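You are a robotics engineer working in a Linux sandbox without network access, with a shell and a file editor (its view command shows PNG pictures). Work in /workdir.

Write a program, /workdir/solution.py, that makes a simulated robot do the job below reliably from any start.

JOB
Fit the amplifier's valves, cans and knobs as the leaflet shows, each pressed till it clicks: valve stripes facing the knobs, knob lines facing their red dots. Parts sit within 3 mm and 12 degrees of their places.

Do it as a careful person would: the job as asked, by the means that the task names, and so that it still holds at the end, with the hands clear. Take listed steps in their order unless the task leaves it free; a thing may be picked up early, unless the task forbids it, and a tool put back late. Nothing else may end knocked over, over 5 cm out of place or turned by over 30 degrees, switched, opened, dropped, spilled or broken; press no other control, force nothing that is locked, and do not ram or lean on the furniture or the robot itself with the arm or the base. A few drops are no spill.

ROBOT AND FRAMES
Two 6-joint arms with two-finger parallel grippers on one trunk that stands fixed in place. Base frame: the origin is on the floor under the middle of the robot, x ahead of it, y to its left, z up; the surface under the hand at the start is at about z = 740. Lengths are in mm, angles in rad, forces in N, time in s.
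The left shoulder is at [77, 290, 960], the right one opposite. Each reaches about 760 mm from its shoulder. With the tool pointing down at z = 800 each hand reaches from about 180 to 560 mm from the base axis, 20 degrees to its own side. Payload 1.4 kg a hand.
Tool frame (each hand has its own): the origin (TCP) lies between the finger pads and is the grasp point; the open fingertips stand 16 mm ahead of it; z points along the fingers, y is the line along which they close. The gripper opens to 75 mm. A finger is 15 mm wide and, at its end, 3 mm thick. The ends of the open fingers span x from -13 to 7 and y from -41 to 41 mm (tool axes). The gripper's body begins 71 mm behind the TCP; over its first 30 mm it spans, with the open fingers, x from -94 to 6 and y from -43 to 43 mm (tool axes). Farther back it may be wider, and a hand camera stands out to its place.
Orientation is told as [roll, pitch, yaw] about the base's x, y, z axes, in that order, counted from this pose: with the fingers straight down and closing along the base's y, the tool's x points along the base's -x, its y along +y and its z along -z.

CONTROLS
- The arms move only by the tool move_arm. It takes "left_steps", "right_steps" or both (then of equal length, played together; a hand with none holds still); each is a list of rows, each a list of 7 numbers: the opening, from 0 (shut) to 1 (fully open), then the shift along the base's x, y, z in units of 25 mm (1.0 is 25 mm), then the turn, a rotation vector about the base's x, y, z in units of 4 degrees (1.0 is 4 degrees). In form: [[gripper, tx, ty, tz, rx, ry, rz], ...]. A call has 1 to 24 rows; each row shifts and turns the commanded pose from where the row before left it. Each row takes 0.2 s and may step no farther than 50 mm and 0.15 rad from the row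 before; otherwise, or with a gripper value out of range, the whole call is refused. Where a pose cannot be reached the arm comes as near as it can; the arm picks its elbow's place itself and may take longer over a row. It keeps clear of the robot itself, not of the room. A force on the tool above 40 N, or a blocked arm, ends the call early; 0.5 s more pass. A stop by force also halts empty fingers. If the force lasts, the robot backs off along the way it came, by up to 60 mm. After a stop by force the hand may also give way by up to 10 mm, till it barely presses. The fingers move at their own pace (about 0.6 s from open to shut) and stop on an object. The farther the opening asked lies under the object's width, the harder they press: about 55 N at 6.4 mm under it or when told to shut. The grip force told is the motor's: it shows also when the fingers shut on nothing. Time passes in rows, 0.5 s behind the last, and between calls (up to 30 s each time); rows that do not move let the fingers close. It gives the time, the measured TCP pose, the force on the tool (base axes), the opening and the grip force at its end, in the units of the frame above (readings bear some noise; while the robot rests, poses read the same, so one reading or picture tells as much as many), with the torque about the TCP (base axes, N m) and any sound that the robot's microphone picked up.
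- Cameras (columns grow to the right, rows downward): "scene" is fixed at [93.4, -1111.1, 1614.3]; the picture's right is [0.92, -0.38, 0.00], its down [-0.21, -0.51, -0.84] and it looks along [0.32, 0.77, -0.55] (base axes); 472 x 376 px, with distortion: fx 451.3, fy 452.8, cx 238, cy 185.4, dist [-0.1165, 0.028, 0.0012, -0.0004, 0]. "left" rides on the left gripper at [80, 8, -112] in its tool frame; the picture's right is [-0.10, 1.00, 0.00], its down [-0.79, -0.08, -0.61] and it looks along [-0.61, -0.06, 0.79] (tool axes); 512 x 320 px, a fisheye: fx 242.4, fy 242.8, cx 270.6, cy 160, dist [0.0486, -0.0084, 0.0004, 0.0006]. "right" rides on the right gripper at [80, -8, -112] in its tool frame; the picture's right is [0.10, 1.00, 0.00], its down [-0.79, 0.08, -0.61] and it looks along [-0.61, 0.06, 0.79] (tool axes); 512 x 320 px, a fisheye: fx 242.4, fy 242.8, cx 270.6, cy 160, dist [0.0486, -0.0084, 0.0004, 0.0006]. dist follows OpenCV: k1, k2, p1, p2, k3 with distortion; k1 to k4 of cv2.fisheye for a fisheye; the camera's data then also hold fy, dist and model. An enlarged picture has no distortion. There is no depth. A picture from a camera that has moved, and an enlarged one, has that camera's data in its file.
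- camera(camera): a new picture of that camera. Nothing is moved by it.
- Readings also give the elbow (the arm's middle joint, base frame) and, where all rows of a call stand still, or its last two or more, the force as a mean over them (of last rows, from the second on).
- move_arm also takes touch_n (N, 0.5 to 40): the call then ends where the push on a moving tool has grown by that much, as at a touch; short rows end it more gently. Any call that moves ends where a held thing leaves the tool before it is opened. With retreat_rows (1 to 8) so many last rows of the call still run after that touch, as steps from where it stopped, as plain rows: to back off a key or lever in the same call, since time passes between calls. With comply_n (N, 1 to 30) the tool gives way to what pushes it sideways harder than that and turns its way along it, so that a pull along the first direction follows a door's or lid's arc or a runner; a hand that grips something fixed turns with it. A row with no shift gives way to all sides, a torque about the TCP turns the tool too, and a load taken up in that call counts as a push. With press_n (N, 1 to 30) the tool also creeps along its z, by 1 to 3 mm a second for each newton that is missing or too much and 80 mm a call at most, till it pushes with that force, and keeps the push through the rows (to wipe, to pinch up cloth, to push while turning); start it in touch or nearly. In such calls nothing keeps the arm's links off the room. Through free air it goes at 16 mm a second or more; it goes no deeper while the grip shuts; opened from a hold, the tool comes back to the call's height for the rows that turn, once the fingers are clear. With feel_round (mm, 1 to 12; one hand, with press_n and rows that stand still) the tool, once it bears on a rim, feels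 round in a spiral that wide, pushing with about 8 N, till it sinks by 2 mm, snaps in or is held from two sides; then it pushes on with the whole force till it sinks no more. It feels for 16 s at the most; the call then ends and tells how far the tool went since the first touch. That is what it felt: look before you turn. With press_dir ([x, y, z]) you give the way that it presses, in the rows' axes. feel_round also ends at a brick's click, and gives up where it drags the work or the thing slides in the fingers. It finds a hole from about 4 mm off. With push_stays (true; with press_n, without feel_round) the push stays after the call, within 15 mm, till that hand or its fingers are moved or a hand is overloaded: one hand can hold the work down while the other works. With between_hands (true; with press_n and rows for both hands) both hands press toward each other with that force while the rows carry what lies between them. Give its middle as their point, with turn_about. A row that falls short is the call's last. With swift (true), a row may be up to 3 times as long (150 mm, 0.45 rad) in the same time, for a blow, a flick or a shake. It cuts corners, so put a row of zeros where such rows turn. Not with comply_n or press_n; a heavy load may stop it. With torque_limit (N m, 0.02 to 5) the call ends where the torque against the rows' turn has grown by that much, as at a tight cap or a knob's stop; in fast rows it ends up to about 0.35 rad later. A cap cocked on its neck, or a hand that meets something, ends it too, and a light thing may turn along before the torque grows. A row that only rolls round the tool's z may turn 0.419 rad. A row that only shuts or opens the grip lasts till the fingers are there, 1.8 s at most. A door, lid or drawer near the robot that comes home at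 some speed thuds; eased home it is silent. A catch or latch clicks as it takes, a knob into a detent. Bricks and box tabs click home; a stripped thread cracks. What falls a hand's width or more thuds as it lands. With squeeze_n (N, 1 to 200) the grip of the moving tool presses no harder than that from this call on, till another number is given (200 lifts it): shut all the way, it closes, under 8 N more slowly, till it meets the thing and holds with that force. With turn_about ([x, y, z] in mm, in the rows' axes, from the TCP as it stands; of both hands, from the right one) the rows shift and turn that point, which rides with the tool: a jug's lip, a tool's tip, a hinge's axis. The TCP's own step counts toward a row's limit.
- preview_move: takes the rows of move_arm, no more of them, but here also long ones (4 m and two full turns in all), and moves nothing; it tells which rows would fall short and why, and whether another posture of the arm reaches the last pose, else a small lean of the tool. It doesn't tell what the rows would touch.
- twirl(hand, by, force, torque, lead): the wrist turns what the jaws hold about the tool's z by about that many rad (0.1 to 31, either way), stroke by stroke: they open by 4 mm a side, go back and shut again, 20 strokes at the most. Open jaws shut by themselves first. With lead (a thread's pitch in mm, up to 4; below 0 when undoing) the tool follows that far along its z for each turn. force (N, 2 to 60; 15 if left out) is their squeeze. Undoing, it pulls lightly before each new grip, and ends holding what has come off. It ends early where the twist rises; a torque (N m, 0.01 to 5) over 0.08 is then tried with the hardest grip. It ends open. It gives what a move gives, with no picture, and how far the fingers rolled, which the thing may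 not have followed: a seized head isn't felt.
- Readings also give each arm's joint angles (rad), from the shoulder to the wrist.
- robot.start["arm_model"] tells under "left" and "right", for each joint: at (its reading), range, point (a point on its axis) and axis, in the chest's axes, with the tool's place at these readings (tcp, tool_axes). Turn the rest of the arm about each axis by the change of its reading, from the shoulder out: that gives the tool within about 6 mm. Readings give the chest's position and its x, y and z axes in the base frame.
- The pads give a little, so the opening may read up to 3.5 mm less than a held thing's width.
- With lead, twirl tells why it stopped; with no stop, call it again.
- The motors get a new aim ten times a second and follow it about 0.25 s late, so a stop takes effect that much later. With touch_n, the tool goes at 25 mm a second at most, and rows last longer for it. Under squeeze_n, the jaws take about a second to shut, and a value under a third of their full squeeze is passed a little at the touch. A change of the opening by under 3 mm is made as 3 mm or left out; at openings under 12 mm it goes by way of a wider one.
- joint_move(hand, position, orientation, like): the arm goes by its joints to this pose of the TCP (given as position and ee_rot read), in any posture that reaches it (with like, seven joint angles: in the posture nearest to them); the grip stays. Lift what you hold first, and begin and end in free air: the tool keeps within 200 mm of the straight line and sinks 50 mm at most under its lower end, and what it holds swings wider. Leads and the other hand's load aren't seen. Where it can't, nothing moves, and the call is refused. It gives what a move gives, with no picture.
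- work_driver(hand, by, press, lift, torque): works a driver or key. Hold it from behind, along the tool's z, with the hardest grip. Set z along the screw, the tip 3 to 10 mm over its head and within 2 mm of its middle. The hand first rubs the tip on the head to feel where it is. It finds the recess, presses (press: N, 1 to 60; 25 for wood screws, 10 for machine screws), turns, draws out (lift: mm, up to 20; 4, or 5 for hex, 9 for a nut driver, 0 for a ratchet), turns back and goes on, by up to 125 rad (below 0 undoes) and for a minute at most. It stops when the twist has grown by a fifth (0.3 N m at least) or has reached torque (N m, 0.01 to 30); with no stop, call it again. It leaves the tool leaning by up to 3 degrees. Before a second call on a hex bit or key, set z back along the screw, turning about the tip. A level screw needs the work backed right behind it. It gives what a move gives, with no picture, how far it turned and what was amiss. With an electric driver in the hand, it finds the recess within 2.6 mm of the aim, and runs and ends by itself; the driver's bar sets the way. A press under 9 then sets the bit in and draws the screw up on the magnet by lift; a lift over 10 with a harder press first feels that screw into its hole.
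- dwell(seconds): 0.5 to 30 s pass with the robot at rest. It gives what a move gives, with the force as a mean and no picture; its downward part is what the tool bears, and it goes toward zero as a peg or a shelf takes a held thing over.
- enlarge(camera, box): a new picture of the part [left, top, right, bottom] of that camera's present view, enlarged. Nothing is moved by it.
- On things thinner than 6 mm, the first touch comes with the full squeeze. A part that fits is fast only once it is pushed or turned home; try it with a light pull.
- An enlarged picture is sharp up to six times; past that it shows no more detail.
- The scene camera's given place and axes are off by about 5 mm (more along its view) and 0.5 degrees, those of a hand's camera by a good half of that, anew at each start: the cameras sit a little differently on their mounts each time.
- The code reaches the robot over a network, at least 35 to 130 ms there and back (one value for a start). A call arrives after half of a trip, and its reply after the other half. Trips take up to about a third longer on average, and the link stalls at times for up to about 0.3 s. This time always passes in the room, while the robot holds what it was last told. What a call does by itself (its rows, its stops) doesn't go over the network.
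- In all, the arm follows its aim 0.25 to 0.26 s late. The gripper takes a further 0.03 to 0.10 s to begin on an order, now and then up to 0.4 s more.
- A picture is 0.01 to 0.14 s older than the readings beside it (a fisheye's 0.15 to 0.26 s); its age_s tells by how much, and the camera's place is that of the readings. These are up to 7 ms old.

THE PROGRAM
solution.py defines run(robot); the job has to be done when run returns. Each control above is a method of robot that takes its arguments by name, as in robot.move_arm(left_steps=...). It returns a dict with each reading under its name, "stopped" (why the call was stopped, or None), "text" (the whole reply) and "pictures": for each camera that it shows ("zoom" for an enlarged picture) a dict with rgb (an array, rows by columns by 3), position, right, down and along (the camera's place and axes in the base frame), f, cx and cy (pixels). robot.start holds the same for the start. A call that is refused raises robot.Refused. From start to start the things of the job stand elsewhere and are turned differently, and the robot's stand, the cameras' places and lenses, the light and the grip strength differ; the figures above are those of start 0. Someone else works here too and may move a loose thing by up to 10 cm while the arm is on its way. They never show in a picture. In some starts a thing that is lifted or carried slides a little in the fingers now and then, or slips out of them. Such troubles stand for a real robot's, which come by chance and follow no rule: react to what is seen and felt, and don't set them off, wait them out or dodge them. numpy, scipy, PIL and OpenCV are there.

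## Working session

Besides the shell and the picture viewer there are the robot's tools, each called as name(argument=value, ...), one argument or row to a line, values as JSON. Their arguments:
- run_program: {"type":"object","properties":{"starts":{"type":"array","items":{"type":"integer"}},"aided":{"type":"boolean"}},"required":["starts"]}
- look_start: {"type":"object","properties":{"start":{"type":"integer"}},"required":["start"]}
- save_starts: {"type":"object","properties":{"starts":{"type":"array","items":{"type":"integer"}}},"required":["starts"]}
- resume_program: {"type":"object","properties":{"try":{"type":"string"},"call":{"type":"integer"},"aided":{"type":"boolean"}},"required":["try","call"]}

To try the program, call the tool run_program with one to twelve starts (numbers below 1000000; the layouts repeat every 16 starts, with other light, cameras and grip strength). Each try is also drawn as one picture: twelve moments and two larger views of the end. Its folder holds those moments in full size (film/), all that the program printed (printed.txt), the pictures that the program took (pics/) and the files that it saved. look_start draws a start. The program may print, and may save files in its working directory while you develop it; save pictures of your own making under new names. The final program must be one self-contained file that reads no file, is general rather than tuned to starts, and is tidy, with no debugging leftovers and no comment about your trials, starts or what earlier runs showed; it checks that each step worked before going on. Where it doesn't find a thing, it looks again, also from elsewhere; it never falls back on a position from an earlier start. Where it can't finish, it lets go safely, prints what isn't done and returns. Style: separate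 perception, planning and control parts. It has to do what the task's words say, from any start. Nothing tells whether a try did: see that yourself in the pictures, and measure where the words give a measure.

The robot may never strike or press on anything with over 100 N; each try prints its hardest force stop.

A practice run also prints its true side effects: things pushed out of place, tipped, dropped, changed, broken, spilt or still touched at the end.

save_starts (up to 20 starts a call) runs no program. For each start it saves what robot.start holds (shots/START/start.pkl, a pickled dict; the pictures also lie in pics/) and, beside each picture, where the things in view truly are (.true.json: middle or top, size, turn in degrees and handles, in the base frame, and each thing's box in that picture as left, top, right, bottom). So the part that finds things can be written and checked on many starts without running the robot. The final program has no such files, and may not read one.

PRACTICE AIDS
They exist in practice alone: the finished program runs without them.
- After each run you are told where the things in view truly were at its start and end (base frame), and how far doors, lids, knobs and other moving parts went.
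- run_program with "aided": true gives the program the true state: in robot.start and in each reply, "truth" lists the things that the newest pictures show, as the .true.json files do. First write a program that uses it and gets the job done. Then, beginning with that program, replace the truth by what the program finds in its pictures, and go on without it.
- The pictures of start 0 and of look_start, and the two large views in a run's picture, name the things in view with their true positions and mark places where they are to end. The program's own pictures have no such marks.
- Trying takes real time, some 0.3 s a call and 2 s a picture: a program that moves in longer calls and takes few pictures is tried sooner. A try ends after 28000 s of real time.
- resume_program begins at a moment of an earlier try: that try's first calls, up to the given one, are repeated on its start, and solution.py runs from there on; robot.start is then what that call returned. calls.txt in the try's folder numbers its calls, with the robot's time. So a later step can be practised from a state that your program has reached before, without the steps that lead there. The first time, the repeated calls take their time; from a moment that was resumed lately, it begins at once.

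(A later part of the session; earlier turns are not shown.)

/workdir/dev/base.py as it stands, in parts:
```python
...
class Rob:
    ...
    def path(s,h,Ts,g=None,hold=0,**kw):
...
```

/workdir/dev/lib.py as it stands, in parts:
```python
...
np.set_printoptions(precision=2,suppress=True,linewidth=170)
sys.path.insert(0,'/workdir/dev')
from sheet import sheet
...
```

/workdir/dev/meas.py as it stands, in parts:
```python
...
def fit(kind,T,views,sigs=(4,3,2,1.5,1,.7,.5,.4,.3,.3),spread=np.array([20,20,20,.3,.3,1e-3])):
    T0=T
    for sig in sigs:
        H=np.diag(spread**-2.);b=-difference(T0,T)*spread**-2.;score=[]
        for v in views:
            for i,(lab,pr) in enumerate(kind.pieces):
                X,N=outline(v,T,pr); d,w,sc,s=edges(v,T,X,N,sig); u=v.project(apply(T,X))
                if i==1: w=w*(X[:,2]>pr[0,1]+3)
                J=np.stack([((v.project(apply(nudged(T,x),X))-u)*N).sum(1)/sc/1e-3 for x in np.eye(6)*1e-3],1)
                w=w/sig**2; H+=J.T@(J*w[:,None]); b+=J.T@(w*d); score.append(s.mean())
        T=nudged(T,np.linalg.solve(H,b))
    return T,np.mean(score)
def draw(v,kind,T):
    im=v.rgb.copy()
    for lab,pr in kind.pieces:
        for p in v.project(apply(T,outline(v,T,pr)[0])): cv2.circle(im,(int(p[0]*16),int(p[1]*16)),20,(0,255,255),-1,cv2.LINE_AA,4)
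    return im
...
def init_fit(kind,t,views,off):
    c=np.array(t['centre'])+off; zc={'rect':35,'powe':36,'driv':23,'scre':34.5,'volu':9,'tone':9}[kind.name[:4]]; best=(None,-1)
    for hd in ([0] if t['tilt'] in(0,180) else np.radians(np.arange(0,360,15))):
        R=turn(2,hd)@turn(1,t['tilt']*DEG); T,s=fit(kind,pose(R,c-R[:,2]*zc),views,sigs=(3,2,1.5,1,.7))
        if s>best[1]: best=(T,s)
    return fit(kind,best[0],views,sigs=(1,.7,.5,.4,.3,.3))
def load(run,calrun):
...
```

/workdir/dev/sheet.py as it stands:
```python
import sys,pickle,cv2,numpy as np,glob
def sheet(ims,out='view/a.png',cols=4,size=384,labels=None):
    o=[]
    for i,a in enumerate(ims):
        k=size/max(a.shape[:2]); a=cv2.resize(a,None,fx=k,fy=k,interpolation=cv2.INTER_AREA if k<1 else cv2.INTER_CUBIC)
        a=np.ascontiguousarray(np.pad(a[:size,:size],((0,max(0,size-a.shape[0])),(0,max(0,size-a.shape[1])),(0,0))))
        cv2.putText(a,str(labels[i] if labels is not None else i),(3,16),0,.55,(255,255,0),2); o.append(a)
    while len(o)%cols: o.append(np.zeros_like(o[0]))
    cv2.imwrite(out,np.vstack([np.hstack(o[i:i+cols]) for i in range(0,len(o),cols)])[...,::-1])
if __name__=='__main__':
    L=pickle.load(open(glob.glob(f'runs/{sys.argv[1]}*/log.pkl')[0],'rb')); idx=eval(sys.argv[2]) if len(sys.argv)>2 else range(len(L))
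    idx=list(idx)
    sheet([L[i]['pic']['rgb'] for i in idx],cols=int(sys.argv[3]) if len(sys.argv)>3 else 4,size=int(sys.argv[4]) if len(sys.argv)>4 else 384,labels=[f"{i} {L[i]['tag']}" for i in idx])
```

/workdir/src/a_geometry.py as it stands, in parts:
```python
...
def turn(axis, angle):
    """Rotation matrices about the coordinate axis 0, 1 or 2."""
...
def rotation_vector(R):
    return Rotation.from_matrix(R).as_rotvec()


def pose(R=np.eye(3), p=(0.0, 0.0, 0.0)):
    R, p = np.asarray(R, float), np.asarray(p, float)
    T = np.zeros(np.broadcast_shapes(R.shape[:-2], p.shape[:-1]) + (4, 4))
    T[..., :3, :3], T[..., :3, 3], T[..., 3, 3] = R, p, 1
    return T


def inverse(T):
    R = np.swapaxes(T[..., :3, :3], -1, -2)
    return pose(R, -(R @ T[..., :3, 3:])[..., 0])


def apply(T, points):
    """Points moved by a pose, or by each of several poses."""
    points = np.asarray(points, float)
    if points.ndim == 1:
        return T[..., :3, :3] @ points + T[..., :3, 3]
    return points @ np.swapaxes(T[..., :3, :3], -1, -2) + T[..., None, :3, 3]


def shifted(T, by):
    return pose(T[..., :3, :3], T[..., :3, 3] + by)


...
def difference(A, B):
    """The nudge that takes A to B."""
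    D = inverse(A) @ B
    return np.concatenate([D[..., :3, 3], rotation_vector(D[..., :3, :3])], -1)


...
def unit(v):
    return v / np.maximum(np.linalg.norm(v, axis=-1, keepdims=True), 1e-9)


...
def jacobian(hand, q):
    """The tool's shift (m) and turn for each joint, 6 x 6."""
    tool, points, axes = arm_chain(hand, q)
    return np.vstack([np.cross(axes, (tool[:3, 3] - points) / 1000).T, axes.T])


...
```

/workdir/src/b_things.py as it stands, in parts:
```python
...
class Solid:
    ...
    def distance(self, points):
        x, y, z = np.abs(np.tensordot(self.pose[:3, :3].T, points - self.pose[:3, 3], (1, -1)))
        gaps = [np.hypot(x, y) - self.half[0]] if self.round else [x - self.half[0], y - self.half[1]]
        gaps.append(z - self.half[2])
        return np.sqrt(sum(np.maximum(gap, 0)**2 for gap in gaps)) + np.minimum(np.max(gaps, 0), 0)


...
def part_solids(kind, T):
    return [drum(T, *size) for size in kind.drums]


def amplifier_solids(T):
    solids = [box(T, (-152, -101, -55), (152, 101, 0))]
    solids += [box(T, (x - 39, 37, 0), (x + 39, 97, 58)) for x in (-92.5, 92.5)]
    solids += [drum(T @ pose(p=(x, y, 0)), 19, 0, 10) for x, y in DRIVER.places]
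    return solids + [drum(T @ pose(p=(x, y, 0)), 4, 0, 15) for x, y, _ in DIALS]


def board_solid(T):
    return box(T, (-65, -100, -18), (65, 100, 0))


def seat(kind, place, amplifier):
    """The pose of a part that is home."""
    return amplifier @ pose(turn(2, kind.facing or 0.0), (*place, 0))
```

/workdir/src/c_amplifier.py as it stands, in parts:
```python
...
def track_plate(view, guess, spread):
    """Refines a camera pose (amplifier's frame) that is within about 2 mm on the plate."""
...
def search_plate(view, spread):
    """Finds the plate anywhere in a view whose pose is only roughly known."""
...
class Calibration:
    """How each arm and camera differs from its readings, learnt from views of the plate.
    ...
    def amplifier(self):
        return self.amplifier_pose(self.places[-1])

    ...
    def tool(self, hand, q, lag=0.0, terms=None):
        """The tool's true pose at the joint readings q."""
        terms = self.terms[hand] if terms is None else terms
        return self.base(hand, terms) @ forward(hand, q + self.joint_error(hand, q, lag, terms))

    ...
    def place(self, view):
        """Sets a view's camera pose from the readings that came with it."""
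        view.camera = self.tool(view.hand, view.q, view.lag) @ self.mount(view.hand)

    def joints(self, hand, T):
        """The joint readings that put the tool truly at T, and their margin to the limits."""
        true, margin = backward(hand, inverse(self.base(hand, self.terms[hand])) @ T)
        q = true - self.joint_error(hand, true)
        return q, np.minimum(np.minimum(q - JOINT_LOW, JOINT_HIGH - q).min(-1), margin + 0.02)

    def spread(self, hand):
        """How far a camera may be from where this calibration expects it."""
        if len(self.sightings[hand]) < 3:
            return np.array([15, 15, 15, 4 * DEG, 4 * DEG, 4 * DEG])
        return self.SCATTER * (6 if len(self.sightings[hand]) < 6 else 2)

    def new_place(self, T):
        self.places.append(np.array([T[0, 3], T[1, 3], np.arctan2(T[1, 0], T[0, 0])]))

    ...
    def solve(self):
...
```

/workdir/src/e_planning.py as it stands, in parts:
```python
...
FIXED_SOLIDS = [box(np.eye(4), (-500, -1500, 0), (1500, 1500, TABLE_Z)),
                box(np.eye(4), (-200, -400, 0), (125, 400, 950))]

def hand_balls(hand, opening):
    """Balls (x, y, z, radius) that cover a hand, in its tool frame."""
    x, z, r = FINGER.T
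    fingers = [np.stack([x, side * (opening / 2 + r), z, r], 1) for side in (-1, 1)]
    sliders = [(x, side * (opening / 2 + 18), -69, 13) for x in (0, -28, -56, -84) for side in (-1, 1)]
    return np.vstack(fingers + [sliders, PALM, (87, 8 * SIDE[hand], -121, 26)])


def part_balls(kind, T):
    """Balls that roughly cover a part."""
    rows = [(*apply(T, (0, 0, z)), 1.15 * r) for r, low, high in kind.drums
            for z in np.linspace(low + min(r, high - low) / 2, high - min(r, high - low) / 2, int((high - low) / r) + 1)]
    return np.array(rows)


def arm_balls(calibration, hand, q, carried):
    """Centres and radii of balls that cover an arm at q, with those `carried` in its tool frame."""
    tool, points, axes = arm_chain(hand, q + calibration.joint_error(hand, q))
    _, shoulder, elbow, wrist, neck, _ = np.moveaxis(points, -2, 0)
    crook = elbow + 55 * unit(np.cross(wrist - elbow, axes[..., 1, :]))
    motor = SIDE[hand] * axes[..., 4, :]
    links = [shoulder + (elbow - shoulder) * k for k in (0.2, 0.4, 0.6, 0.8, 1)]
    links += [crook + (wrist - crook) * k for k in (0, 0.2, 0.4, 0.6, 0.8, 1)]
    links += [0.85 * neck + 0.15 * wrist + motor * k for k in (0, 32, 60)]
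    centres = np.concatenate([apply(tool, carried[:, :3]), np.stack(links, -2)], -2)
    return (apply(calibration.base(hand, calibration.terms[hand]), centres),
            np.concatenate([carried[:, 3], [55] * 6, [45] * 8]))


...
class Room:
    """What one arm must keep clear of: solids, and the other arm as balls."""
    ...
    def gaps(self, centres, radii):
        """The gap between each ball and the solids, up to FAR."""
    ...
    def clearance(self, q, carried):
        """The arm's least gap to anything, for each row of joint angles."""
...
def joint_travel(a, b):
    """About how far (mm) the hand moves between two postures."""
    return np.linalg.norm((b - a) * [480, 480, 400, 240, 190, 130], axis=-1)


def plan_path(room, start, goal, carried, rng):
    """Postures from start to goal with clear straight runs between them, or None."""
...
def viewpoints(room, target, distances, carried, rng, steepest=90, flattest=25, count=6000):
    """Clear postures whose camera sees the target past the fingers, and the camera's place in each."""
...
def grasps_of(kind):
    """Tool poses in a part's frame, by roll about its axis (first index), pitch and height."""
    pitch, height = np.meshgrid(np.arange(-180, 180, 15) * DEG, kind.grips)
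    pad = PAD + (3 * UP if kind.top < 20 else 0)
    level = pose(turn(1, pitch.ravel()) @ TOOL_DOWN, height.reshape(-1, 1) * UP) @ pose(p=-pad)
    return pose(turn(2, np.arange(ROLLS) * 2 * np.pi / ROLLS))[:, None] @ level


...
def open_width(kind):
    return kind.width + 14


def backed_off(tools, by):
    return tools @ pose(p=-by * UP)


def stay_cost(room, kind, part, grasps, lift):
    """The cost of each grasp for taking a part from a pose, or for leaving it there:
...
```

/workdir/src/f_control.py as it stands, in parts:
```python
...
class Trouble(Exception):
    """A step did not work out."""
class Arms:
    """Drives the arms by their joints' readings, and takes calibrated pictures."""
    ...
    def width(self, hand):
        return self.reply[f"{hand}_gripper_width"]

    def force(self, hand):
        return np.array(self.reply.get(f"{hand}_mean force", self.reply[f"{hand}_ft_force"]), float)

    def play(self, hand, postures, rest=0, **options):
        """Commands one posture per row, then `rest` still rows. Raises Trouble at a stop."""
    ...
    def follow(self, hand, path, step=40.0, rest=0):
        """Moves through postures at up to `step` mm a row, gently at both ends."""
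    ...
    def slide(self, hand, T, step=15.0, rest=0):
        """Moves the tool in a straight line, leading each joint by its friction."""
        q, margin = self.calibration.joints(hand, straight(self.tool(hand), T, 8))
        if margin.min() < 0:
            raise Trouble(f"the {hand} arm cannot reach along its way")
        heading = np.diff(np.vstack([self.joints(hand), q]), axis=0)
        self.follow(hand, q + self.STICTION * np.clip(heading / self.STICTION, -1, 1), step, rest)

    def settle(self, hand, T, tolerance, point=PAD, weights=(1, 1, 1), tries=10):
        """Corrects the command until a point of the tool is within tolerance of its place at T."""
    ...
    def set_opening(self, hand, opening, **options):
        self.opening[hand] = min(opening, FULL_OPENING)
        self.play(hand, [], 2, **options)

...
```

```bash
cd /workdir
cat > dev/exp.py <<'E'
"""experiment harness on top of src"""
import os; os.environ['OMP_NUM_THREADS']=os.environ['OPENBLAS_NUM_THREADS']='1'
from lib import *
import meas, traceback
cv2.setNumThreads(1)
KN={k.name:k for k in KINDS}
ZC={'rect':35,'powe':36,'driv':23,'scre':34.5,'volu':9,'tone':9}
class X:
    def __init__(s,robot):
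        s.cal=Calibration(); s.arms=Arms(robot,s.cal); s.rng=np.random.default_rng(0); s.log=[]; s.f=open('out.txt','w'); s.held={h:None for h in HANDS}
        s.truth={}; s.note(robot.start.get('truth')); s.robot=robot
        s.solids=[box(np.eye(4),(250,-700,700),(900,700,880)),box(np.eye(4),(690,-250,700),(950,350,1030))]; s.parts=[]
        e=robot.enlarge
        def enl(**k):
            r=e(**k); s.lasttruth=r.get('truth'); return r
        s.arms.robot=type('R',(),dict(move_arm=staticmethod(robot.move_arm),enlarge=staticmethod(enl)))
    def p(s,*a): print(*a,file=s.f,flush=True)
    def note(s,tr):
        for t in tr or []: s.truth[t['name'],tuple(t['centre'])]=t
    def carried(s,h):
        b=hand_balls(h,s.arms.width(h))
        return b if s.held[h] is None else np.vstack([b,part_balls(s.held[h][0],inverse(s.held[h][1]))])
    def room(s,h,skip=None,other=True):
        o=OTHER[h]; c,r=arm_balls(s.cal,o,s.arms.joints(o),s.carried(o))
        return Room(s.cal,h,s.solids+[x for k,T in s.parts if T is not skip for x in part_solids(k,T)],(c,r) if other else None)
    def go(s,h,q,rest=0):
        t=time.process_time(); path=plan_path(s.room(h),s.arms.joints(h),q,s.carried(h),s.rng)
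        if path is None: raise Trouble('no path')
        s.arms.follow(h,path[1:],rest=rest)
    def look(s,h,P,r,tag=None):
        v=s.arms.look(h,np.array(P,float),r); v.tag=tag; v.truth=s.lasttruth; s.log.append(dict(pic=dict(rgb=v.rgb),tag=tag,view={k:x for k,x in v.__dict__.items()})); return v
    def views(s,h,P,r,dist,n,tag,flattest=35,steepest=90):
        P=np.array(P,float); q,c=viewpoints(s.room(h),P,dist,s.carried(h),s.rng,steepest,flattest); used=[]; qs=[]
        for i in range(n):
            d=unit(c-P); cost=joint_travel(s.arms.joints(h),q)/1500
            for u,qq in zip(used,qs): cost=cost+2*np.exp(-np.sum((d-u)**2,1)/.3)+np.exp(-np.sum((q-qq)[:,3:]**2,1)/.8)
            k=np.argmin(cost); used.append(d[k]); qs.append(q[k]); s.go(h,q[k],2); yield s.look(h,P,r,tag)
    def sight(s,v):
        h=v.hand; fix=None; cal=s.cal
        if len(cal.sightings[h])>=3: fix=track_plate(v,inverse(cal.amplifier)@v.camera,cal.spread(h))
        if fix is None: fix=search_plate(v,cal.spread(h))
        if fix is None: s.p('no fix'); return
        if not cal.places: cal.new_place(v.camera@inverse(fix.camera))
        d=distance(cal.amplifier@fix.camera,v.camera); cal.add(h,v.q,v.lag,fix); cal.solve(); cal.place(v); return len(fix.dots),round(float(d[0]),1),round(float(d[1]/DEG),2)
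    def park(s,h):
        T=pose(turn(2,-SIDE[h]*.0)@TOOL_DOWN,(290,SIDE[h]*330,980)); s.go(h,s.cal.joints(h,T)[0])
    def calibrate(s,h,n=6):
        out=[]
        for i in range(2):
            if s.cal.places: break
            for v in s.views(h,(470,20,795),210,(260,320),1,'amp',55): out.append(s.sight(v))
        for v in s.views(h,s.cal.amplifier[:3,3],130,(170,260),n,'amp'): out.append(s.sight(v))
        s.p(h,'cal',out)
    def world(s,S):
        for c in ('scene','left','right'): s.note(json.load(open(f'/workdir/shots/{S%16}/pics/000_{c}.true.json'))['things'])
        amp=[t for t in s.truth.values() if t['name']=='valve amplifier'][0]; s.off=np.r_[s.cal.places[-1][:2]-amp['centre'][:2],0]
        s.solids=amplifier_solids(s.cal.amplifier)+[box(np.eye(4),(720,-150,700),(950,250,1000))]; s.parts=[]
        for t in s.truth.values():
            c=t['centre']+s.off
            if 'board' in t['name']: s.solids.append(board_solid(pose(turn(2,t['yaw']*DEG),c+9*UP)))
            elif t['name'] in KN and not any(k.name==t['name'] and np.linalg.norm(apply(T,(0,0,ZC[k.name[:4]]))-c)<5 for k,T in s.parts):
                R=turn(2,t['yaw']*DEG*(t['tilt']==0))@turn(1,t['tilt']*DEG); s.parts.append((KN[t['name']],pose(R,c-R[:,2]*ZC[t['name'][:4]])))
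    def measure(s,h,i,n=3):
        k,T=s.parts[i]; c=apply(T,(0,0,ZC[k.name[:4]])); vs=list(s.views(h,c,65,(140,200),n,k.name,30,65))
        if abs(T[2,2])>.95: T2,sc=meas.fit(k,T,vs,spread=np.array([10,10,3,.01,.01,1e-3]))
        else: T2,sc=meas.init_fit(k,dict(centre=c,tilt=np.degrees(np.arccos(T[2,2]))),vs,0)
        s.p(k.name,'fit',difference(T,T2),round(sc,2)); s.parts[i]=(k,T2); return T2
    def pick(s,h,i,G,squeeze=200,lift=40):
        k,T=s.parts[i]; A=s.arms; tool=T@G; A.set_opening(h,open_width(k)); s.go(h,s.cal.joints(h,backed_off(tool,45))[0])
        A.slide(h,tool); ok=A.settle(h,tool,.8); s.p('pre-grip',ok,difference(tool,A.tool(h))*[1,1,1,57,57,57]); before=A.tool(h)
        A.set_opening(h,0,squeeze_n=squeeze); A.play(h,[],4); s.p('grip',A.width(h),A.reply[h+'_gripper_force'],difference(before,A.tool(h))*[1,1,1,57,57,57])
        G=inverse(T)@A.tool(h); del s.parts[i]; s.held[h]=(k,G); A.slide(h,shifted(A.tool(h),lift*UP),rest=1); s.p('lifted',A.width(h)); return G
    def save(s): pickle.dump(dict(log=s.log,cal=(s.cal.terms,s.cal.places)),open('log2.pkl','wb')); pickle.dump([dict(pic=e['pic'],tag=e['tag']) for e in s.log],open('log.pkl','wb'))
    def extra(s): return [l for l in s.arms.reply['text'].split('\n') if not l.startswith(('left_','right_','chest','time'))and 'joints allow' not in l]
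def which(robot):
    tr=[t for t in robot.start['truth'] if t['name']=='valve amplifier'][0]
    for S in range(16):
        for c in ('scene','left','right'):
            if any(t['name']=='valve amplifier' and np.linalg.norm(np.array(t['centre'])-tr['centre'])<2 for t in json.load(open(f'/workdir/shots/{S}/pics/000_{c}.true.json'))['things']): return S
def wrap(fn):
    def run(robot):
        x=X(robot)
        try: fn(x)
        except Exception: x.p(traceback.format_exc())
        x.save()
    return run
E
cat > solution.py <<'E'
import sys; sys.path.insert(0,'/workdir/dev')
from exp import *
def insert(x,h,goal,err=(0,0,0),top=30):
    k,G=x.held[h]; A=x.arms; goal=goal@pose(turn(2,err[2]*DEG),(err[0],err[1],0)); tool=goal@G; tip=apply(inverse(G),(0,0,k.drums[0][1]))
    x.go(h,x.cal.joints(h,shifted(tool,(k.hover+15)*UP))[0]); A.slide(h,shifted(tool,(k.hover+1)*UP),rest=1)
    v=x.look(h,goal[:3,3]+20*UP,70,'hover'); x.p('sight',x.sight(v)); v.guess=A.tool(h)@inverse(G)
    T2,sc=meas.fit(k,v.guess,[v],sigs=(1.5,1,.7,.5,.4,.3,.3),spread=np.array([2,2,2,.03,.03,1e-3])); x.p('inhand',difference(v.guess,T2),sc); x.log.append(dict(pic=dict(rgb=meas.draw(v,k,v.guess)),tag='guess'))
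    ok=A.settle(h,shifted(tool,(k.hover+1)*UP),.5,tip,(1,1,.3)); 
    def rep(tag):
        P=inverse(goal)@A.tool(h)@inverse(G); x.p(tag,apply(P,(0,0,k.drums[0][1]))-[0,0,k.drums[0][1]],np.degrees(rotation_vector(P[:3,:3])),'F',A.force(h).round(1),A.width(h),x.extra()); return P[2,3]
    rep(f'hover {ok}')
    for z in np.arange(k.hover-3,-1,-4 if k.hover<30 else -8):
        A.slide(h,shifted(tool,z*UP),rest=2)
        if rep(f'z{z}')>z+2.5: break
    base=A.tool(h); q=x.cal.joints(h,shifted(tool,(inverse(goal)@base@inverse(G))[2,3]*UP))[0]
    for F in range(3,top+1,3):
        P=inverse(goal)@A.tool(h)@inverse(G); q=x.cal.joints(h,shifted(tool,P[2,3]*UP))[0]
        J=jacobian(h,q); arm=(A.tool(h)[:3,:3]@PAD)/1000; f=-F*UP
        try: A.follow(h,[q+J.T@np.r_[f,np.cross(arm,f)]/JOINT_STIFFNESS],step=8,rest=2)
        except Trouble as e: x.p(e); break
        rep(f'F{F}')
    x.look(h,goal[:3,3]+20*UP,70,'pressed')
    A.follow(h,[A.joints(h)],step=10,rest=1); A.follow(h,[A.joints(h)],step=10,rest=1); rep('relaxed'); A.set_opening(h,open_width(k)); x.held[h]=None
    A.slide(h,backed_off(A.tool(h),45),rest=2); v=x.look(h,goal[:3,3]+20*UP,80,'after'); x.parts.append((k,goal))
    x.p([t for t in v.truth if t['name']==k.name])
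def main(x):
    S=which(x.robot); x.park('right'); x.calibrate('left'); x.world(S); h='left'
    for kind in (RECTIFIER,POWER,DRIVER,CAN,TONE):
        I=[i for i,(k,T) in enumerate(x.parts) if k is kind and T[1,3]>100 and T[2,2]>.95]
        if not I: continue
        i=I[0]; T=x.parts[i][1]; Gs=grasps_of(kind); t=time.process_time()
        a=stay_cost(x.room(h,T),kind,T,Gs,30); best=(np.inf,)
        for pl in kind.places:
            if kind is CAN and not any(k is DRIVER and np.linalg.norm(P[:2,3]-seat(kind,pl,x.cal.amplifier)[:2,3])<5 for k,P in x.parts): continue
            goal=seat(kind,pl,x.cal.amplifier); b=stay_cost(x.room(h),kind,goal,Gs,kind.hover+15)
            for r in (range(24) if kind is CAN else [0]):
                c=a+np.roll(b,r,0); j=np.unravel_index(np.argmin(c),c.shape)
                if c[j]<best[0]: best=(c[j],j,goal@pose(turn(2,-r*15*DEG)))
        x.p('==',kind.name,np.isfinite(a).sum(),np.isfinite(b).sum(),best[:2],time.process_time()-t)
        if not np.isfinite(best[0]): continue
        x.measure(h,i); x.pick(h,i,Gs[best[1]]); insert(x,h,best[2])
run=wrap(main)
E
```

```text
(no output)
```

run_program(
  starts=[11,10],
  aided=true,
)

```text
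start 11: the program ran to its end; ended at 0 s after 0 calls; force stops 0; side effects: none; picture: runs/010_start11/film.png
truly, at the start (base frame, mm): valve amplifier middle [510.0, 17.0, 796.0], turned -4.0 degrees; rectifier valve middle [595.0, 186.0, 793.0], turned -55.0 degrees; power valve middle [595.0, 254.0, 794.0], turned -110.0 degrees; power valve middle [592.0, -308.0, 794.0], turned -40.0 degrees; driver valve middle [525.0, 254.0, 781.0], turned -75.0 degrees; driver valve middle [483.0, -397.0, 755.0], turned -3.0 degrees; screening can middle [525.0, 186.0, 792.0], turned -90.0 degrees; screening can middle [608.0, -219.0, 780.0], turned -84.0 degrees; tone knob middle [435.0, 169.0, 767.0], turned -70.0 degrees; volume knob middle [537.0, -217.0, 767.0], turned 83.0 degrees; tone knob middle [423.0, -321.0, 767.0], turned -23.0 degrees; valve board middle [525.0, 220.0, 749.0], turned -90.0 degrees; knob board middle [522.0, -274.0, 749.0], turned -90.0 degrees
truly, at the end (base frame, mm): valve amplifier middle [510.0, 17.0, 796.0], turned -4.0 degrees; rectifier valve middle [595.0, 186.0, 793.0], turned -55.0 degrees; power valve middle [595.0, 254.0, 794.0], turned -110.0 degrees; power valve middle [592.0, -308.0, 794.0], turned -40.0 degrees; driver valve middle [525.0, 254.0, 781.0], turned -75.0 degrees; driver valve middle [483.0, -397.0, 755.0], turned -3.0 degrees; screening can middle [525.0, 186.0, 792.0], turned -90.0 degrees; screening can middle [608.0, -219.0, 780.0], turned -84.0 degrees; tone knob middle [435.0, 169.0, 767.0], turned -70.0 degrees; volume knob middle [537.0, -217.0, 767.0], turned 83.0 degrees; tone knob middle [423.0, -321.0, 767.0], turned -23.0 degrees; valve board middle [525.0, 220.0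, 749.0], turned -90.0 degrees; knob board middle [522.0, -274.0, 749.0], turned -90.0 degrees

start 10: the program ran to its end; ended at 0 s after 0 calls; force stops 0; side effects: none; picture: runs/010_start10/film.png
truly, at the start (base frame, mm): valve amplifier middle [465.0, 12.0, 796.0], turned -24.0 degrees; rectifier valve middle [595.0, 236.0, 793.0], turned -55.0 degrees; power valve middle [742.0, 288.0, 755.0], turned -26.0 degrees; power valve middle [595.0, -264.0, 794.0], turned -40.0 degrees; driver valve middle [525.0, 304.0, 781.0], turned -75.0 degrees; driver valve middle [525.0, -264.0, 781.0], turned -130.0 degrees; screening can middle [525.0, 236.0, 792.0], turned -90.0 degrees; screening can middle [525.0, -196.0, 792.0], turned -90.0 degrees; tone knob middle [468.0, 157.0, 749.0], turned 171.0 degrees; volume knob middle [433.0, -210.0, 767.0], turned -141.0 degrees; tone knob middle [455.0, -264.0, 767.0], turned -35.0 degrees; knob board middle [525.0, -230.0, 749.0], turned -90.0 degrees
truly, at the end (base frame, mm): valve amplifier middle [465.0, 12.0, 796.0], turned -24.0 degrees; rectifier valve middle [595.0, 236.0, 793.0], turned -55.0 degrees; power valve middle [742.0, 288.0, 755.0], turned -26.0 degrees; power valve middle [595.0, -264.0, 794.0], turned -40.0 degrees; driver valve middle [525.0, 304.0, 781.0], turned -75.0 degrees; driver valve middle [525.0, -264.0, 781.0], turned -130.0 degrees; screening can middle [525.0, 236.0, 792.0], turned -90.0 degrees; screening can middle [525.0, -196.0, 792.0], turned -90.0 degrees; tone knob middle [468.0, 157.0, 749.0], turned 171.0 degrees; volume knob middle [433.0, -210.0, 767.0], turned -141.0 degrees; tone knob middle [455.0, -264.0, 767.0], turned -35.0 degrees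; knob board middle [525.0, -230.0, 749.0], turned -90.0 degrees
```

```bash
cd /workdir; cat runs/010_start11/out.txt
```

```text
Traceback (most recent call last):
  File "/workdir/dev/exp.py", line 83, in run
    try: fn(x)
         ~~^^^
  File "solution.py", line 27, in main
    S=which(x.robot); x.park('right'); x.calibrate('left'); x.world(S); h='left'
                      ~~~~~~^^^^^^^^^
  File "/workdir/dev/exp.py", line 46, in park
    T=pose(turn(2,-SIDE[h]*.0)@TOOL_DOWN,(290,SIDE[h]*330,980)); s.go(h,s.cal.joints(h,T)[0])
                                                                 ~~~~^^^^^^^^^^^^^^^^^^^^^^^^
  File "/workdir/dev/exp.py", line 28, in go
    if path is None: raise Trouble('no path')
                     ^^^^^^^^^^^^^^^^^^^^^^^^
lib.Trouble: no path
```

```bash
cd /workdir; cat > dev/t11.py <<'E'
from exp import *
class F: pass
r=F(); r.start=pickle.load(open('shots/11/start.pkl','rb')); r.enlarge=r.move_arm=None
os.chdir('/tmp'); x=X(r); h='right'
T=pose(TOOL_DOWN,(290,SIDE[h]*330,980)); q,m=x.cal.joints(h,T); print(q,m,x.arms.joints(h)); R=x.room(h)
for qq in (x.arms.joints(h),q):
    c,r=arm_balls(x.cal,h,qq,x.carried(h)); g=R.gaps(c,r); print(g.min(),np.argmin(g),len(g),c[np.argmin(g)],R.clearance(qq[None],x.carried(h)))
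E
cd dev; python3 t11.py
```

```text
Traceback (most recent call last):
  File "/workdir/dev/t11.py", line 3, in <module>
    r=F(); r.start=pickle.load(open('shots/11/start.pkl','rb')); r.enlarge=r.move_arm=None
                               ~~~~^^^^^^^^^^^^^^^^^^^^^^^^^^^
FileNotFoundError: [Errno 2] No such file or directory: 'shots/11/start.pkl'
```

```bash
cd /workdir; python3 dev/t11.py
```

```text
[-0.11  0.03  1.81  1.32  1.57 -0.11] 0.21698975030451972 [-0.43  0.1   1.61  1.43  1.58 -0.43]
7.819435495982702 79 93 [  82.23 -310.56 1012.82] [7.82]
8.038411171401322 79 93 [  80.56 -302.3  1013.04] [8.04]
```

```bash
cd /workdir; python3 - <<'E'
s=open('src/e_planning.py').read()
s=s.replace("(125, 400, 950))]","(125, 400, 930))]").replace("for k in (0.2, 0.4, 0.6, 0.8, 1)]\n    links += [crook","for k in (0.4, 0.6, 0.8, 1)]\n    links += [crook").replace("[55] * 6, [45] * 8","[55] * 5, [45] * 8")
open('src/e_planning.py','w').write(s)
E
python3 dev/t11.py
```

```text
[-0.11  0.03  1.81  1.32  1.57 -0.11] 0.21698975030451972 [-0.43  0.1   1.61  1.43  1.58 -0.43]
40.0 0 92 [ 280.65 -466.24  997.27] [40.]
40.0 0 92 [ 284.01 -369.5   966.  ] [40.]
```

run_program(
  starts=[11],
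  aided=true,
)

```text
start 11: the program ran to its end; ended at 39 s after 21 calls; force stops 0; side effects: none; picture: runs/011_start11/film.png
truly, at the start (base frame, mm): valve amplifier middle [510.0, 17.0, 796.0], turned -4.0 degrees; rectifier valve middle [595.0, 186.0, 793.0], turned -55.0 degrees; power valve middle [595.0, 254.0, 794.0], turned -110.0 degrees; power valve middle [592.0, -308.0, 794.0], turned -40.0 degrees; driver valve middle [525.0, 254.0, 781.0], turned -75.0 degrees; driver valve middle [483.0, -397.0, 755.0], turned -3.0 degrees; screening can middle [525.0, 186.0, 792.0], turned -90.0 degrees; screening can middle [608.0, -219.0, 780.0], turned -84.0 degrees; tone knob middle [435.0, 169.0, 767.0], turned -70.0 degrees; volume knob middle [537.0, -217.0, 767.0], turned 83.0 degrees; tone knob middle [423.0, -321.0, 767.0], turned -23.0 degrees; valve board middle [525.0, 220.0, 749.0], turned -90.0 degrees; knob board middle [522.0, -274.0, 749.0], turned -90.0 degrees
truly, at the end (base frame, mm): valve amplifier middle [510.0, 17.0, 796.0], turned -4.0 degrees; rectifier valve middle [595.0, 186.0, 793.0], turned -55.0 degrees; power valve middle [595.0, 254.0, 794.0], turned -110.0 degrees; power valve middle [592.0, -308.0, 794.0], turned -40.0 degrees; driver valve middle [525.0, 254.0, 781.0], turned -75.0 degrees; driver valve middle [483.0, -397.0, 755.0], turned -3.0 degrees; screening can middle [525.0, 186.0, 792.0], turned -90.0 degrees; screening can middle [608.0, -219.0, 780.0], turned -84.0 degrees; tone knob middle [435.0, 169.0, 767.0], turned -70.0 degrees; volume knob middle [537.0, -217.0, 767.0], turned 83.0 degrees; tone knob middle [423.0, -321.0, 767.0], turned -23.0 degrees; valve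 board middle [525.0, 220.0, 749.0], turned -90.0 degrees; amplifier leaflet middle [801.0, -48.0, 873.0], turned -88.0 degrees; knob board middle [522.0, -274.0, 749.0], turned -90.0 degrees
```

```bash
cd /workdir; cat runs/011_start11/out.txt
```

```text
left cal [(64, 9.3, 2.01), (59, 5.0, 0.59), (54, 1.3, 0.31), (54, 0.2, 0.03), (59, 0.7, 0.09), (59, 0.7, 0.02), (54, 0.3, 0.04)]
== rectifier valve 31 118 (np.float64(0.9891208600234696), (np.int64(4), np.int64(9))) 0.1271895009999997
Traceback (most recent call last):
  File "/workdir/dev/exp.py", line 83, in run
    try: fn(x)
         ~~^^^
  File "solution.py", line 41, in main
    x.measure(h,i); x.pick(h,i,Gs[best[1]]); insert(x,h,best[2])
    ~~~~~~~~~^^^^^
  File "/workdir/dev/exp.py", line 65, in measure
    if abs(T[2,2])>.95: T2,sc=meas.fit(k,T,vs,spread=np.array([10,10,3,.01,.01,1e-3]))
                              ~~~~~~~~^^^^^^^^^^^^^^^^^^^^^^^^^^^^^^^^^^^^^^^^^^^^^^^^
  File "/workdir/dev/meas.py", line 26, in fit
    X,N=outline(v,T,pr); d,w,sc,s=edges(v,T,X,N,sig); u=v.project(apply(T,X))
        ~~~~~~~^^^^^^^^
  File "/workdir/dev/meas.py", line 6, in outline
    P=lathe(pr); u=v.project(apply(T,P)); I=cv2.convexHull(u.astype(np.float32),returnPoints=False)[:,0]; I=np.r_[I,I[0]]
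  File "/workdir/dev/meas.py", line 4, in lathe
    def lathe(pr): return np.stack([np.outer(pr[:,0],np.cos(ANG)),np.outer(pr[:,0],np.sin(ANG)),np.outer(pr[:,1],np.ones(72))],-1).reshape(-1,3)
                                             ~~^^^^^
IndexError: too many indices for array: array is 1-dimensional, but 2 were indexed
```

```bash
cd /workdir; sed -i 's/for i,(lab,pr) in enumerate(kind.pieces)/for i,pr in enumerate(kind.pieces)/; s/for lab,pr in kind.pieces/for pr in kind.pieces/' dev/meas.py; python3 - <<'E'
import pickle,sys
sys.path.insert(0,'dev')
L=pickle.load(open('runs/011_start11/log2.pkl','rb'))['log']
print({str(t) for e in L for t in e['view']['truth'] if 'leaf' in t['name']})
E
python3 dev/sheet.py 011_start11 "range(10)" 5 300
```

```text
{"{'name': 'amplifier leaflet', 'centre': [801.0, -48.0, 873.0], 'size': [420.0, 193.0, 265.0], 'yaw': -88.0, 'tilt': 0, 'foot_top_z': [740.0, 1005.0]}"}
```

run_program(
  starts=[11],
  aided=true,
)

```text
start 11: the program ran to its end; ended at 444 s after 272 calls; force stops 0; side effects: none; picture: runs/012_start11/film.png
truly, at the start (base frame, mm): valve amplifier middle [510.0, 17.0, 796.0], turned -4.0 degrees; rectifier valve middle [595.0, 186.0, 793.0], turned -55.0 degrees; power valve middle [595.0, 254.0, 794.0], turned -110.0 degrees; power valve middle [592.0, -308.0, 794.0], turned -40.0 degrees; driver valve middle [525.0, 254.0, 781.0], turned -75.0 degrees; driver valve middle [483.0, -397.0, 755.0], turned -3.0 degrees; screening can middle [525.0, 186.0, 792.0], turned -90.0 degrees; screening can middle [608.0, -219.0, 780.0], turned -84.0 degrees; tone knob middle [435.0, 169.0, 767.0], turned -70.0 degrees; volume knob middle [537.0, -217.0, 767.0], turned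 83.0 degrees; tone knob middle [423.0, -321.0, 767.0], turned -23.0 degrees; valve board middle [525.0, 220.0, 749.0], turned -90.0 degrees; knob board middle [522.0, -274.0, 749.0], turned -90.0 degrees
truly, at the end (base frame, mm): valve amplifier middle [510.0, 17.0, 796.0], turned -4.0 degrees; rectifier valve middle [519.0, 52.0, 814.0], turned 59.0 degrees; power valve middle [463.0, -29.0, 810.0], turned -136.0 degrees; power valve middle [592.0, -308.0, 794.0], turned -40.0 degrees; driver valve middle [534.0, -76.0, 810.0], turned 177.0 degrees; driver valve middle [483.0, -397.0, 755.0], turned -3.0 degrees; screening can middle [483.0, 5.0, 834.0], turned -105.0 degrees; screening can middle [608.0, -219.0, 780.0], turned -84.0 degrees; tone knob middle [418.0, -37.0, 807.0], turned 27.0 degrees; volume knob middle [537.0, -217.0, 767.0], turned 83.0 degrees; tone knob middle [423.0, -321.0, 767.0], turned -23.0 degrees; knob board middle [522.0, -274.0, 749.0], turned -90.0 degrees; valve board middle [537.0, 203.0, 749.0], turned -97.0 degrees; amplifier leaflet middle [801.0, -48.0, 873.0], turned -88.0 degrees
```

```bash
cd /workdir; cat runs/012_start11/out.txt
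```

```text
left cal [(64, 9.3, 2.01), (59, 4.9, 0.57), (53, 1.4, 0.33), (53, 0.1, 0.02), (59, 0.3, 0.09), (59, 0.0, 0.03), (54, 0.6, 0.04)]
== rectifier valve 31 119 (np.float64(0.989049788143642), (np.int64(4), np.int64(9))) 0.10535226899999994
rectifier valve fit [-1.94  1.42  1.22  0.01 -0.    0.  ] 0.28
pre-grip True [ 0.18  0.27  0.29 -0.13  0.02 -0.07]
grip 38.0 59.0 [-0.42  0.21  0.04  0.15 -0.1   0.16]
lifted 38.0
sight (8, 0.5, 0.07)
inhand [-0.51  0.02 -0.63 -0.06  0.01  0.  ] 0.416683072515175
hover True [ 0.11  0.17 16.72] [-0.1   0.06  0.2 ] F [-1.4 -0.7 -2.1] 38.0 []
z13 [ 0.85 -0.91 12.78] [ 0.08 -0.24 -0.13] F [ 0.4 -0.4  0.6] 38.0 []
z9 [ 0.61  0.43 11.6 ] [ 0.11 -0.16  0.05] F [-4.7  1.8  1.6] 38.0 []
F3 [ 0.37 -0.53 11.28] [-0.03 -0.18 -0.02] F [ 1.7 -0.6  3.5] 38.0 []
F6 [-0.23 -1.17 10.28] [-0.22 -0.06  0.1 ] F [-0.9  0.2  5.9] 38.0 []
F9 [ 0.97 -2.25  9.47] [-0.37  0.03  0.02] F [ 0.7  0.2 10.1] 38.0 []
F12 [-0.42 -3.73  8.08] [-0.7   0.14  0.03] F [-1.   0.5 12.5] 38.0 []
F15 [-1.24 -4.31  6.79] [-1.1   0.25  0.18] F [-2.   0.7 15.7] 38.0 []
the left arm stopped: stopped in row 7 (left hand): the arm was blocked; the commanded pose is now the measured one
relaxed [ 1.61  0.26 11.6 ] [ 0.2  -0.39  0.07] F [ 0.7 -0.5  0.9] 38.0 ['stops so far: 1']
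[{'name': 'rectifier valve', 'centre': [519.0, 52.0, 814.0], 'size': [39.0, 39.0, 98.0], 'yaw': 59.0, 'tilt': 84, 'foot_top_z': [788.0, 839.0]}]
== power valve 135 15 (np.float64(0.9705095718075109), (np.int64(6), np.int64(80))) 0.24852197399999998
power valve fit [-1.58 -2.76  2.75  0.   -0.    0.  ] 0.34
pre-grip False [ 1.57  0.58 -0.55 -0.05  0.18 -0.08]
grip 28.8 59.3 [ 0.81 -0.21  0.03 -0.29  0.06 -0.1 ]
lifted 28.8
sight (21, 0.3, 0.5)
inhand [-0.6   3.61 -1.6   0.04 -0.01 -0.  ] 0.5423289953270305
hover False [ 0.39 -0.59 16.22] [-0.24 -0.14 -0.02] F [ 0.3 -0.8  0.1] 28.5 ['stops so far: 1']
z13 [ 0.91  0.83 15.97] [ 0.33 -0.83  0.3 ] F [-1.2  1.9  2.5] 28.5 ['stops so far: 1']
F3 [ 0.81 -0.16 15.53] [ 0.01 -0.83  0.48] F [0.  0.3 2.4] 28.5 ['stops so far: 1']
F6 [ 1.61 -1.41 14.4 ] [-0.22 -0.91  0.53] F [ 0.8 -0.5  6.8] 28.5 ['stops so far: 1']
F9 [ 1.82 -2.55 13.37] [-0.39 -0.76  0.24] F [-1.3  1.2 10.7] 28.5 ['stops so far: 1']
F12 [-0.17 -3.1  12.07] [-0.61 -0.14  0.46] F [-1.3  1.4 13.6] 28.5 ['stops so far: 1']
F15 [-0.07 -3.96 10.96] [-0.55  0.06  0.23] F [-2.1  1.5 17.5] 28.5 ['stops so far: 1']
F18 [-2.12 -5.8   7.03] [-0.99  0.59 -0.  ] F [-2.2  1.3 20. ] 28.5 ['stops so far: 1']
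F21 [-3.51 -7.45  3.83] [-1.24  1.11 -0.17] F [-2.4  1.6 24.1] 28.5 ["left hand out of reach, approached as far as the arm can: row 4 (row 4: the arm would meet the robot's body; short by 3.0 mm and 0.017 rad)", 'stops so far: 1']
F24 [-3.61 -7.24  3.92] [-1.25  1.06 -0.25] F [-2.9  1.4 23.5] 28.5 ["left hand out of reach, approached as far as the arm can: row 2 (row 2: the arm would meet the robot's body; short by 5.0 mm and 0.017 rad)", 'stops so far: 1']
F27 [-3.52 -7.29  3.93] [-1.25  1.05 -0.14] F [-2.3  0.4 24.1] 28.5 ["left hand out of reach, approached as far as the arm can: row 2 (row 2: the arm would meet the robot's body; short by 5.0 mm and 0.017 rad)", 'stops so far: 1']
F30 [-3.44 -7.19  3.93] [-1.13  1.04 -0.16] F [-2.5  0.8 23.5] 28.5 ["left hand out of reach, approached as far as the arm can: row 2 (row 2: the arm would meet the robot's body; short by 5.0 mm and 0.017 rad)", 'stops so far: 1']
relaxed [76.65 97.93 52.73] [ 17.07 -11.39   2.  ] F [-0.8  0.8  0.5] 28.5 ['stops so far: 1']
[{'name': 'power valve', 'centre': [458.0, -34.0, 810.0], 'size': [30.0, 30.0, 100.0], 'yaw': -132.0, 'tilt': 90, 'foot_top_z': [788.0, 832.0]}, {'name': 'power valve', 'centre': [592.0, -308.0, 794.0], 'size': [30.0, 30.0, 100.0], 'yaw': -40.0, 'tilt': 0, 'foot_top_z': [744.0, 844.0]}]
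== driver valve 184 17 (np.float64(1.0031856749981147), (np.int64(4), np.int64(58))) 0.15504427000000032
driver valve fit [-2.97  0.13  1.57  0.   -0.02 -0.  ] 0.29
pre-grip False [-2.86 -1.53 -0.47  0.09 -0.14 -0.96]
grip 26.9 59.2 [ 0.54 -0.09  0.15 -0.   -0.    0.  ]
lifted 26.9
sight (31, 0.4, 0.08)
inhand [ 2.1   0.46 -0.42 -0.   -0.02  0.  ] 0.5751964912601228
hover False [ 1.64  1.98 27.04] [-0.08 -0.64  0.25] F [-4.3  2.2  0.4] 26.9 ['stops so far: 1']
z23 [41.31 47.12 48.36] [ 5.83 -9.08  4.3 ] F [-2.4  1.4  0.1] 26.9 ['stops so far: 1']
F3 [35.06 34.71 54.95] [ 2.91 -7.4   4.67] F [-1.4  1.1 -1.3] 26.9 ['stops so far: 1']
F6 [27.31 23.45 51.  ] [ 0.36 -6.    4.85] F [-3.8  2.4 -0.8] 26.9 ['stops so far: 1']
F9 [19.82 12.15 36.77] [-1.92 -4.43  5.16] F [-0.2 -0.2 -0.3] 26.9 ['stops so far: 1']
F12 [16.03  6.51 22.02] [-2.82 -3.95  5.15] F [-1.9  0.8  2.9] 26.9 ['stops so far: 1']
F15 [19.04  3.44 13.26] [-2.6  -4.72  4.88] F [ 1.9 -1.4  7.8] 26.9 ['stops so far: 1']
F18 [18.74  2.96 12.17] [-2.53 -4.86  5.  ] F [-0.   0.2 12. ] 26.9 ['stops so far: 1']
F21 [17.59  3.09 11.7 ] [-2.47 -5.16  5.2 ] F [-0.  -0.4 13.4] 26.9 ['stops so far: 1']
F24 [17.75  0.82 10.7 ] [-2.73 -5.03  5.01] F [-1.9  1.2 14.8] 26.9 ['stops so far: 1']
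F27 [17.13 -0.15  9.89] [-2.69 -4.95  5.11] F [ 0.4 -0.5 16.8] 26.9 ['stops so far: 1']
F30 [15.83 -2.2   7.82] [-3.03 -4.89  5.21] F [ 1.3 -0.6 18.7] 26.9 ['stops so far: 1']
relaxed [99.32 92.04 63.37] [  9.01 -22.58  14.79] F [-1.2  1.  -0.6] 26.9 ['stops so far: 1']
[{'name': 'driver valve', 'centre': [534.0, -76.0, 810.0], 'size': [30.0, 30.0, 74.0], 'yaw': 177.0, 'tilt': 92, 'foot_top_z': [788.0, 833.0]}, {'name': 'driver valve', 'centre': [483.0, -397.0, 755.0], 'size': [30.0, 30.0, 74.0], 'yaw': -3.0, 'tilt': 93, 'foot_top_z': [732.0, 778.0]}]
== screening can 192 43 (np.float64(0.9784487290749271), (np.int64(5), np.int64(81))) 0.13979276600000023
screening can fit [ 0.19  0.19  0.86 -0.   -0.    0.  ] 0.04
pre-grip False [-0.33 -0.39  0.17  0.03  0.05 -0.1 ]
grip 42.1 58.8 [ 0.8  -0.39 -0.23 -0.04  0.05  0.08]
lifted 42.1
sight (22, 0.7, 0.07)
inhand [ 1.8   5.73 -3.78 -0.04  0.02  0.  ] 0.19119301004489955
hover False [-0.68  0.68 63.57] [-0.13  0.01 -0.09] F [ 1.2 -1.2  0.4] 42.1 ['stops so far: 1']
z60 [40.23 47.24 83.31] [ 7.44 -8.13  2.81] F [-3.4  3.2 -0.4] 42.1 ['stops so far: 1']
F3 [31.87 33.58 83.45] [ 3.7  -5.93  2.99] F [-0.4  0.2 -1.7] 42.1 ['stops so far: 1']
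F6 [25.24 20.83 72.3 ] [ 1.02 -4.35  2.82] F [ 0.6 -0.7 -0.1] 42.1 ['stops so far: 1']
F9 [13.73  3.05 46.32] [-2.57 -2.08  2.8 ] F [ 1.2 -1.2  0.7] 42.1 ['stops so far: 1']
F12 [  2.85 -13.19   9.92] [-5.42 -0.28  2.87] F [0.4 0.  1.5] 42.1 ['stops so far: 1']
F15 [ 8.59 -3.32  5.82] [-1.78 -1.59  2.85] F [-3.8  1.8 12. ] 41.9 ['stops so far: 1']
F18 [ 8.88 -3.54  4.72] [-1.51 -1.7   2.78] F [-3.3  1.  14.8] 41.9 ['stops so far: 1']
F21 [ 8.18 -4.63  3.72] [-1.59 -1.55  2.83] F [-3.   0.7 16.2] 41.9 ['stops so far: 1']
F24 [ 7.63 -5.88  2.42] [-1.81 -1.46  2.71] F [-2.1  0.1 17. ] 41.9 ['stops so far: 1']
the left arm stopped: stopped in row 7 (left hand): the arm was blocked; the commanded pose is now the measured one
relaxed [8.79 0.01 7.86] [-0.32 -2.14  3.11] F [ 0.6 -0.9  0.8] 41.9 ['stops so far: 2']
[{'name': 'screening can', 'centre': [481.0, 0.0, 834.0], 'size': [44.0, 44.0, 69.0], 'yaw': -104.0, 'tilt': 14, 'foot_top_z': [793.0, 875.0]}, {'name': 'screening can', 'centre': [608.0, -219.0, 780.0], 'size': [44.0, 44.0, 69.0], 'yaw': -84.0, 'tilt': 90, 'foot_top_z': [758.0, 802.0]}]
== tone knob 48 1 (np.float64(1.3723443860819637), (np.int64(8), np.int64(84))) 0.15734448999999984
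tone knob fit [ 4.8   4.15 -0.05 -0.02  0.01  0.  ] 0.38
pre-grip False [ 0.04  0.66  0.37 -0.02  0.21 -0.06]
grip 17.5 59.1 [ 0.21 -0.83 -0.41  0.01 -0.29 -0.  ]
lifted 17.5
sight (6, 1.7, 0.22)
inhand [-0.12 -0.35  0.58  0.02 -0.01 -0.  ] 0.29229302874997914
hover False [13.95  1.38  8.28] [ 0.67 -2.56  0.7 ] F [-1.1  1.4  0.1] 17.5 ['stops so far: 2']
z15 [8.05 7.13 6.44] [-2.03 -1.67 -0.17] F [-1.5  2.4 -0.4] 17.5 ['stops so far: 2']
z11 [8.87 7.52 5.57] [-2.67 -2.07 -0.29] F [-2.9  3.9  1.1] 17.5 ['stops so far: 2']
z7 [9.23 7.16 5.29] [-2.61 -2.17 -0.28] F [-5.4  6.1  2.2] 17.5 ['stops so far: 2']
z3 [9.31 7.12 5.08] [-2.72 -2.1  -0.23] F [-4.8  5.6  3.6] 17.5 ['stops so far: 2']
F3 [8.83 7.72 4.87] [-2.64 -2.   -0.23] F [0.3 0.4 5.8] 17.5 ['stops so far: 2']
F6 [8.73 8.24 4.48] [-2.28 -2.32 -0.16] F [-1.4  2.2  8.2] 17.5 ['stops so far: 2']
F9 [8.35 8.88 3.57] [-2.36 -2.17 -0.17] F [ 0.  -0.3 12.9] 17.5 ['stops so far: 2']
F12 [8.72 8.99 2.88] [-2.12 -2.37  0.01] F [-3.1  3.7 14.6] 17.5 ['stops so far: 2']
F15 [8.69 9.28 2.28] [-2.15 -2.32  0.01] F [-2.7  3.  17.9] 17.5 ['stops so far: 2']
F18 [8.9  9.6  1.88] [-2.12 -2.37  0.12] F [-1.   0.2 21.3] 17.5 ['stops so far: 2']
F21 [ 9.03 10.35  0.59] [-1.97 -2.55  0.13] F [-2.1  2.7 24.3] 17.5 ['stops so far: 2']
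F24 [10.61 12.1  -2.17] [-1.5  -2.94  0.14] F [-2.   2.3 26.9] 17.5 ['stops so far: 2']
F27 [11.87 12.58 -6.13] [-1.15 -3.34  0.14] F [-1.   0.8 30. ] 17.5 ['stops so far: 2']
the left arm stopped: stopped in row 4 (left hand): the arm was blocked (hand on something outside); the commanded pose is now the measured one
relaxed [10.91  5.97  5.  ] [-3.09 -3.02  0.3 ] F [-1.1 -0.3  3.3] 17.5 ['stops so far: 3']
[{'name': 'tone knob', 'centre': [418.0, -37.0, 807.0], 'size': [25.0, 25.0, 18.0], 'yaw': 27.0, 'tilt': 89, 'foot_top_z': [790.0, 825.0]}, {'name': 'tone knob', 'centre': [423.0, -321.0, 767.0], 'size': [25.0, 25.0, 18.0], 'yaw': -23.0, 'tilt': 0, 'foot_top_z': [758.0, 776.0]}]
```

```bash
cd /workdir; python3 dev/sheet.py 012_start11 "range(7,27)" 5 340
```

```text
(no output)
```

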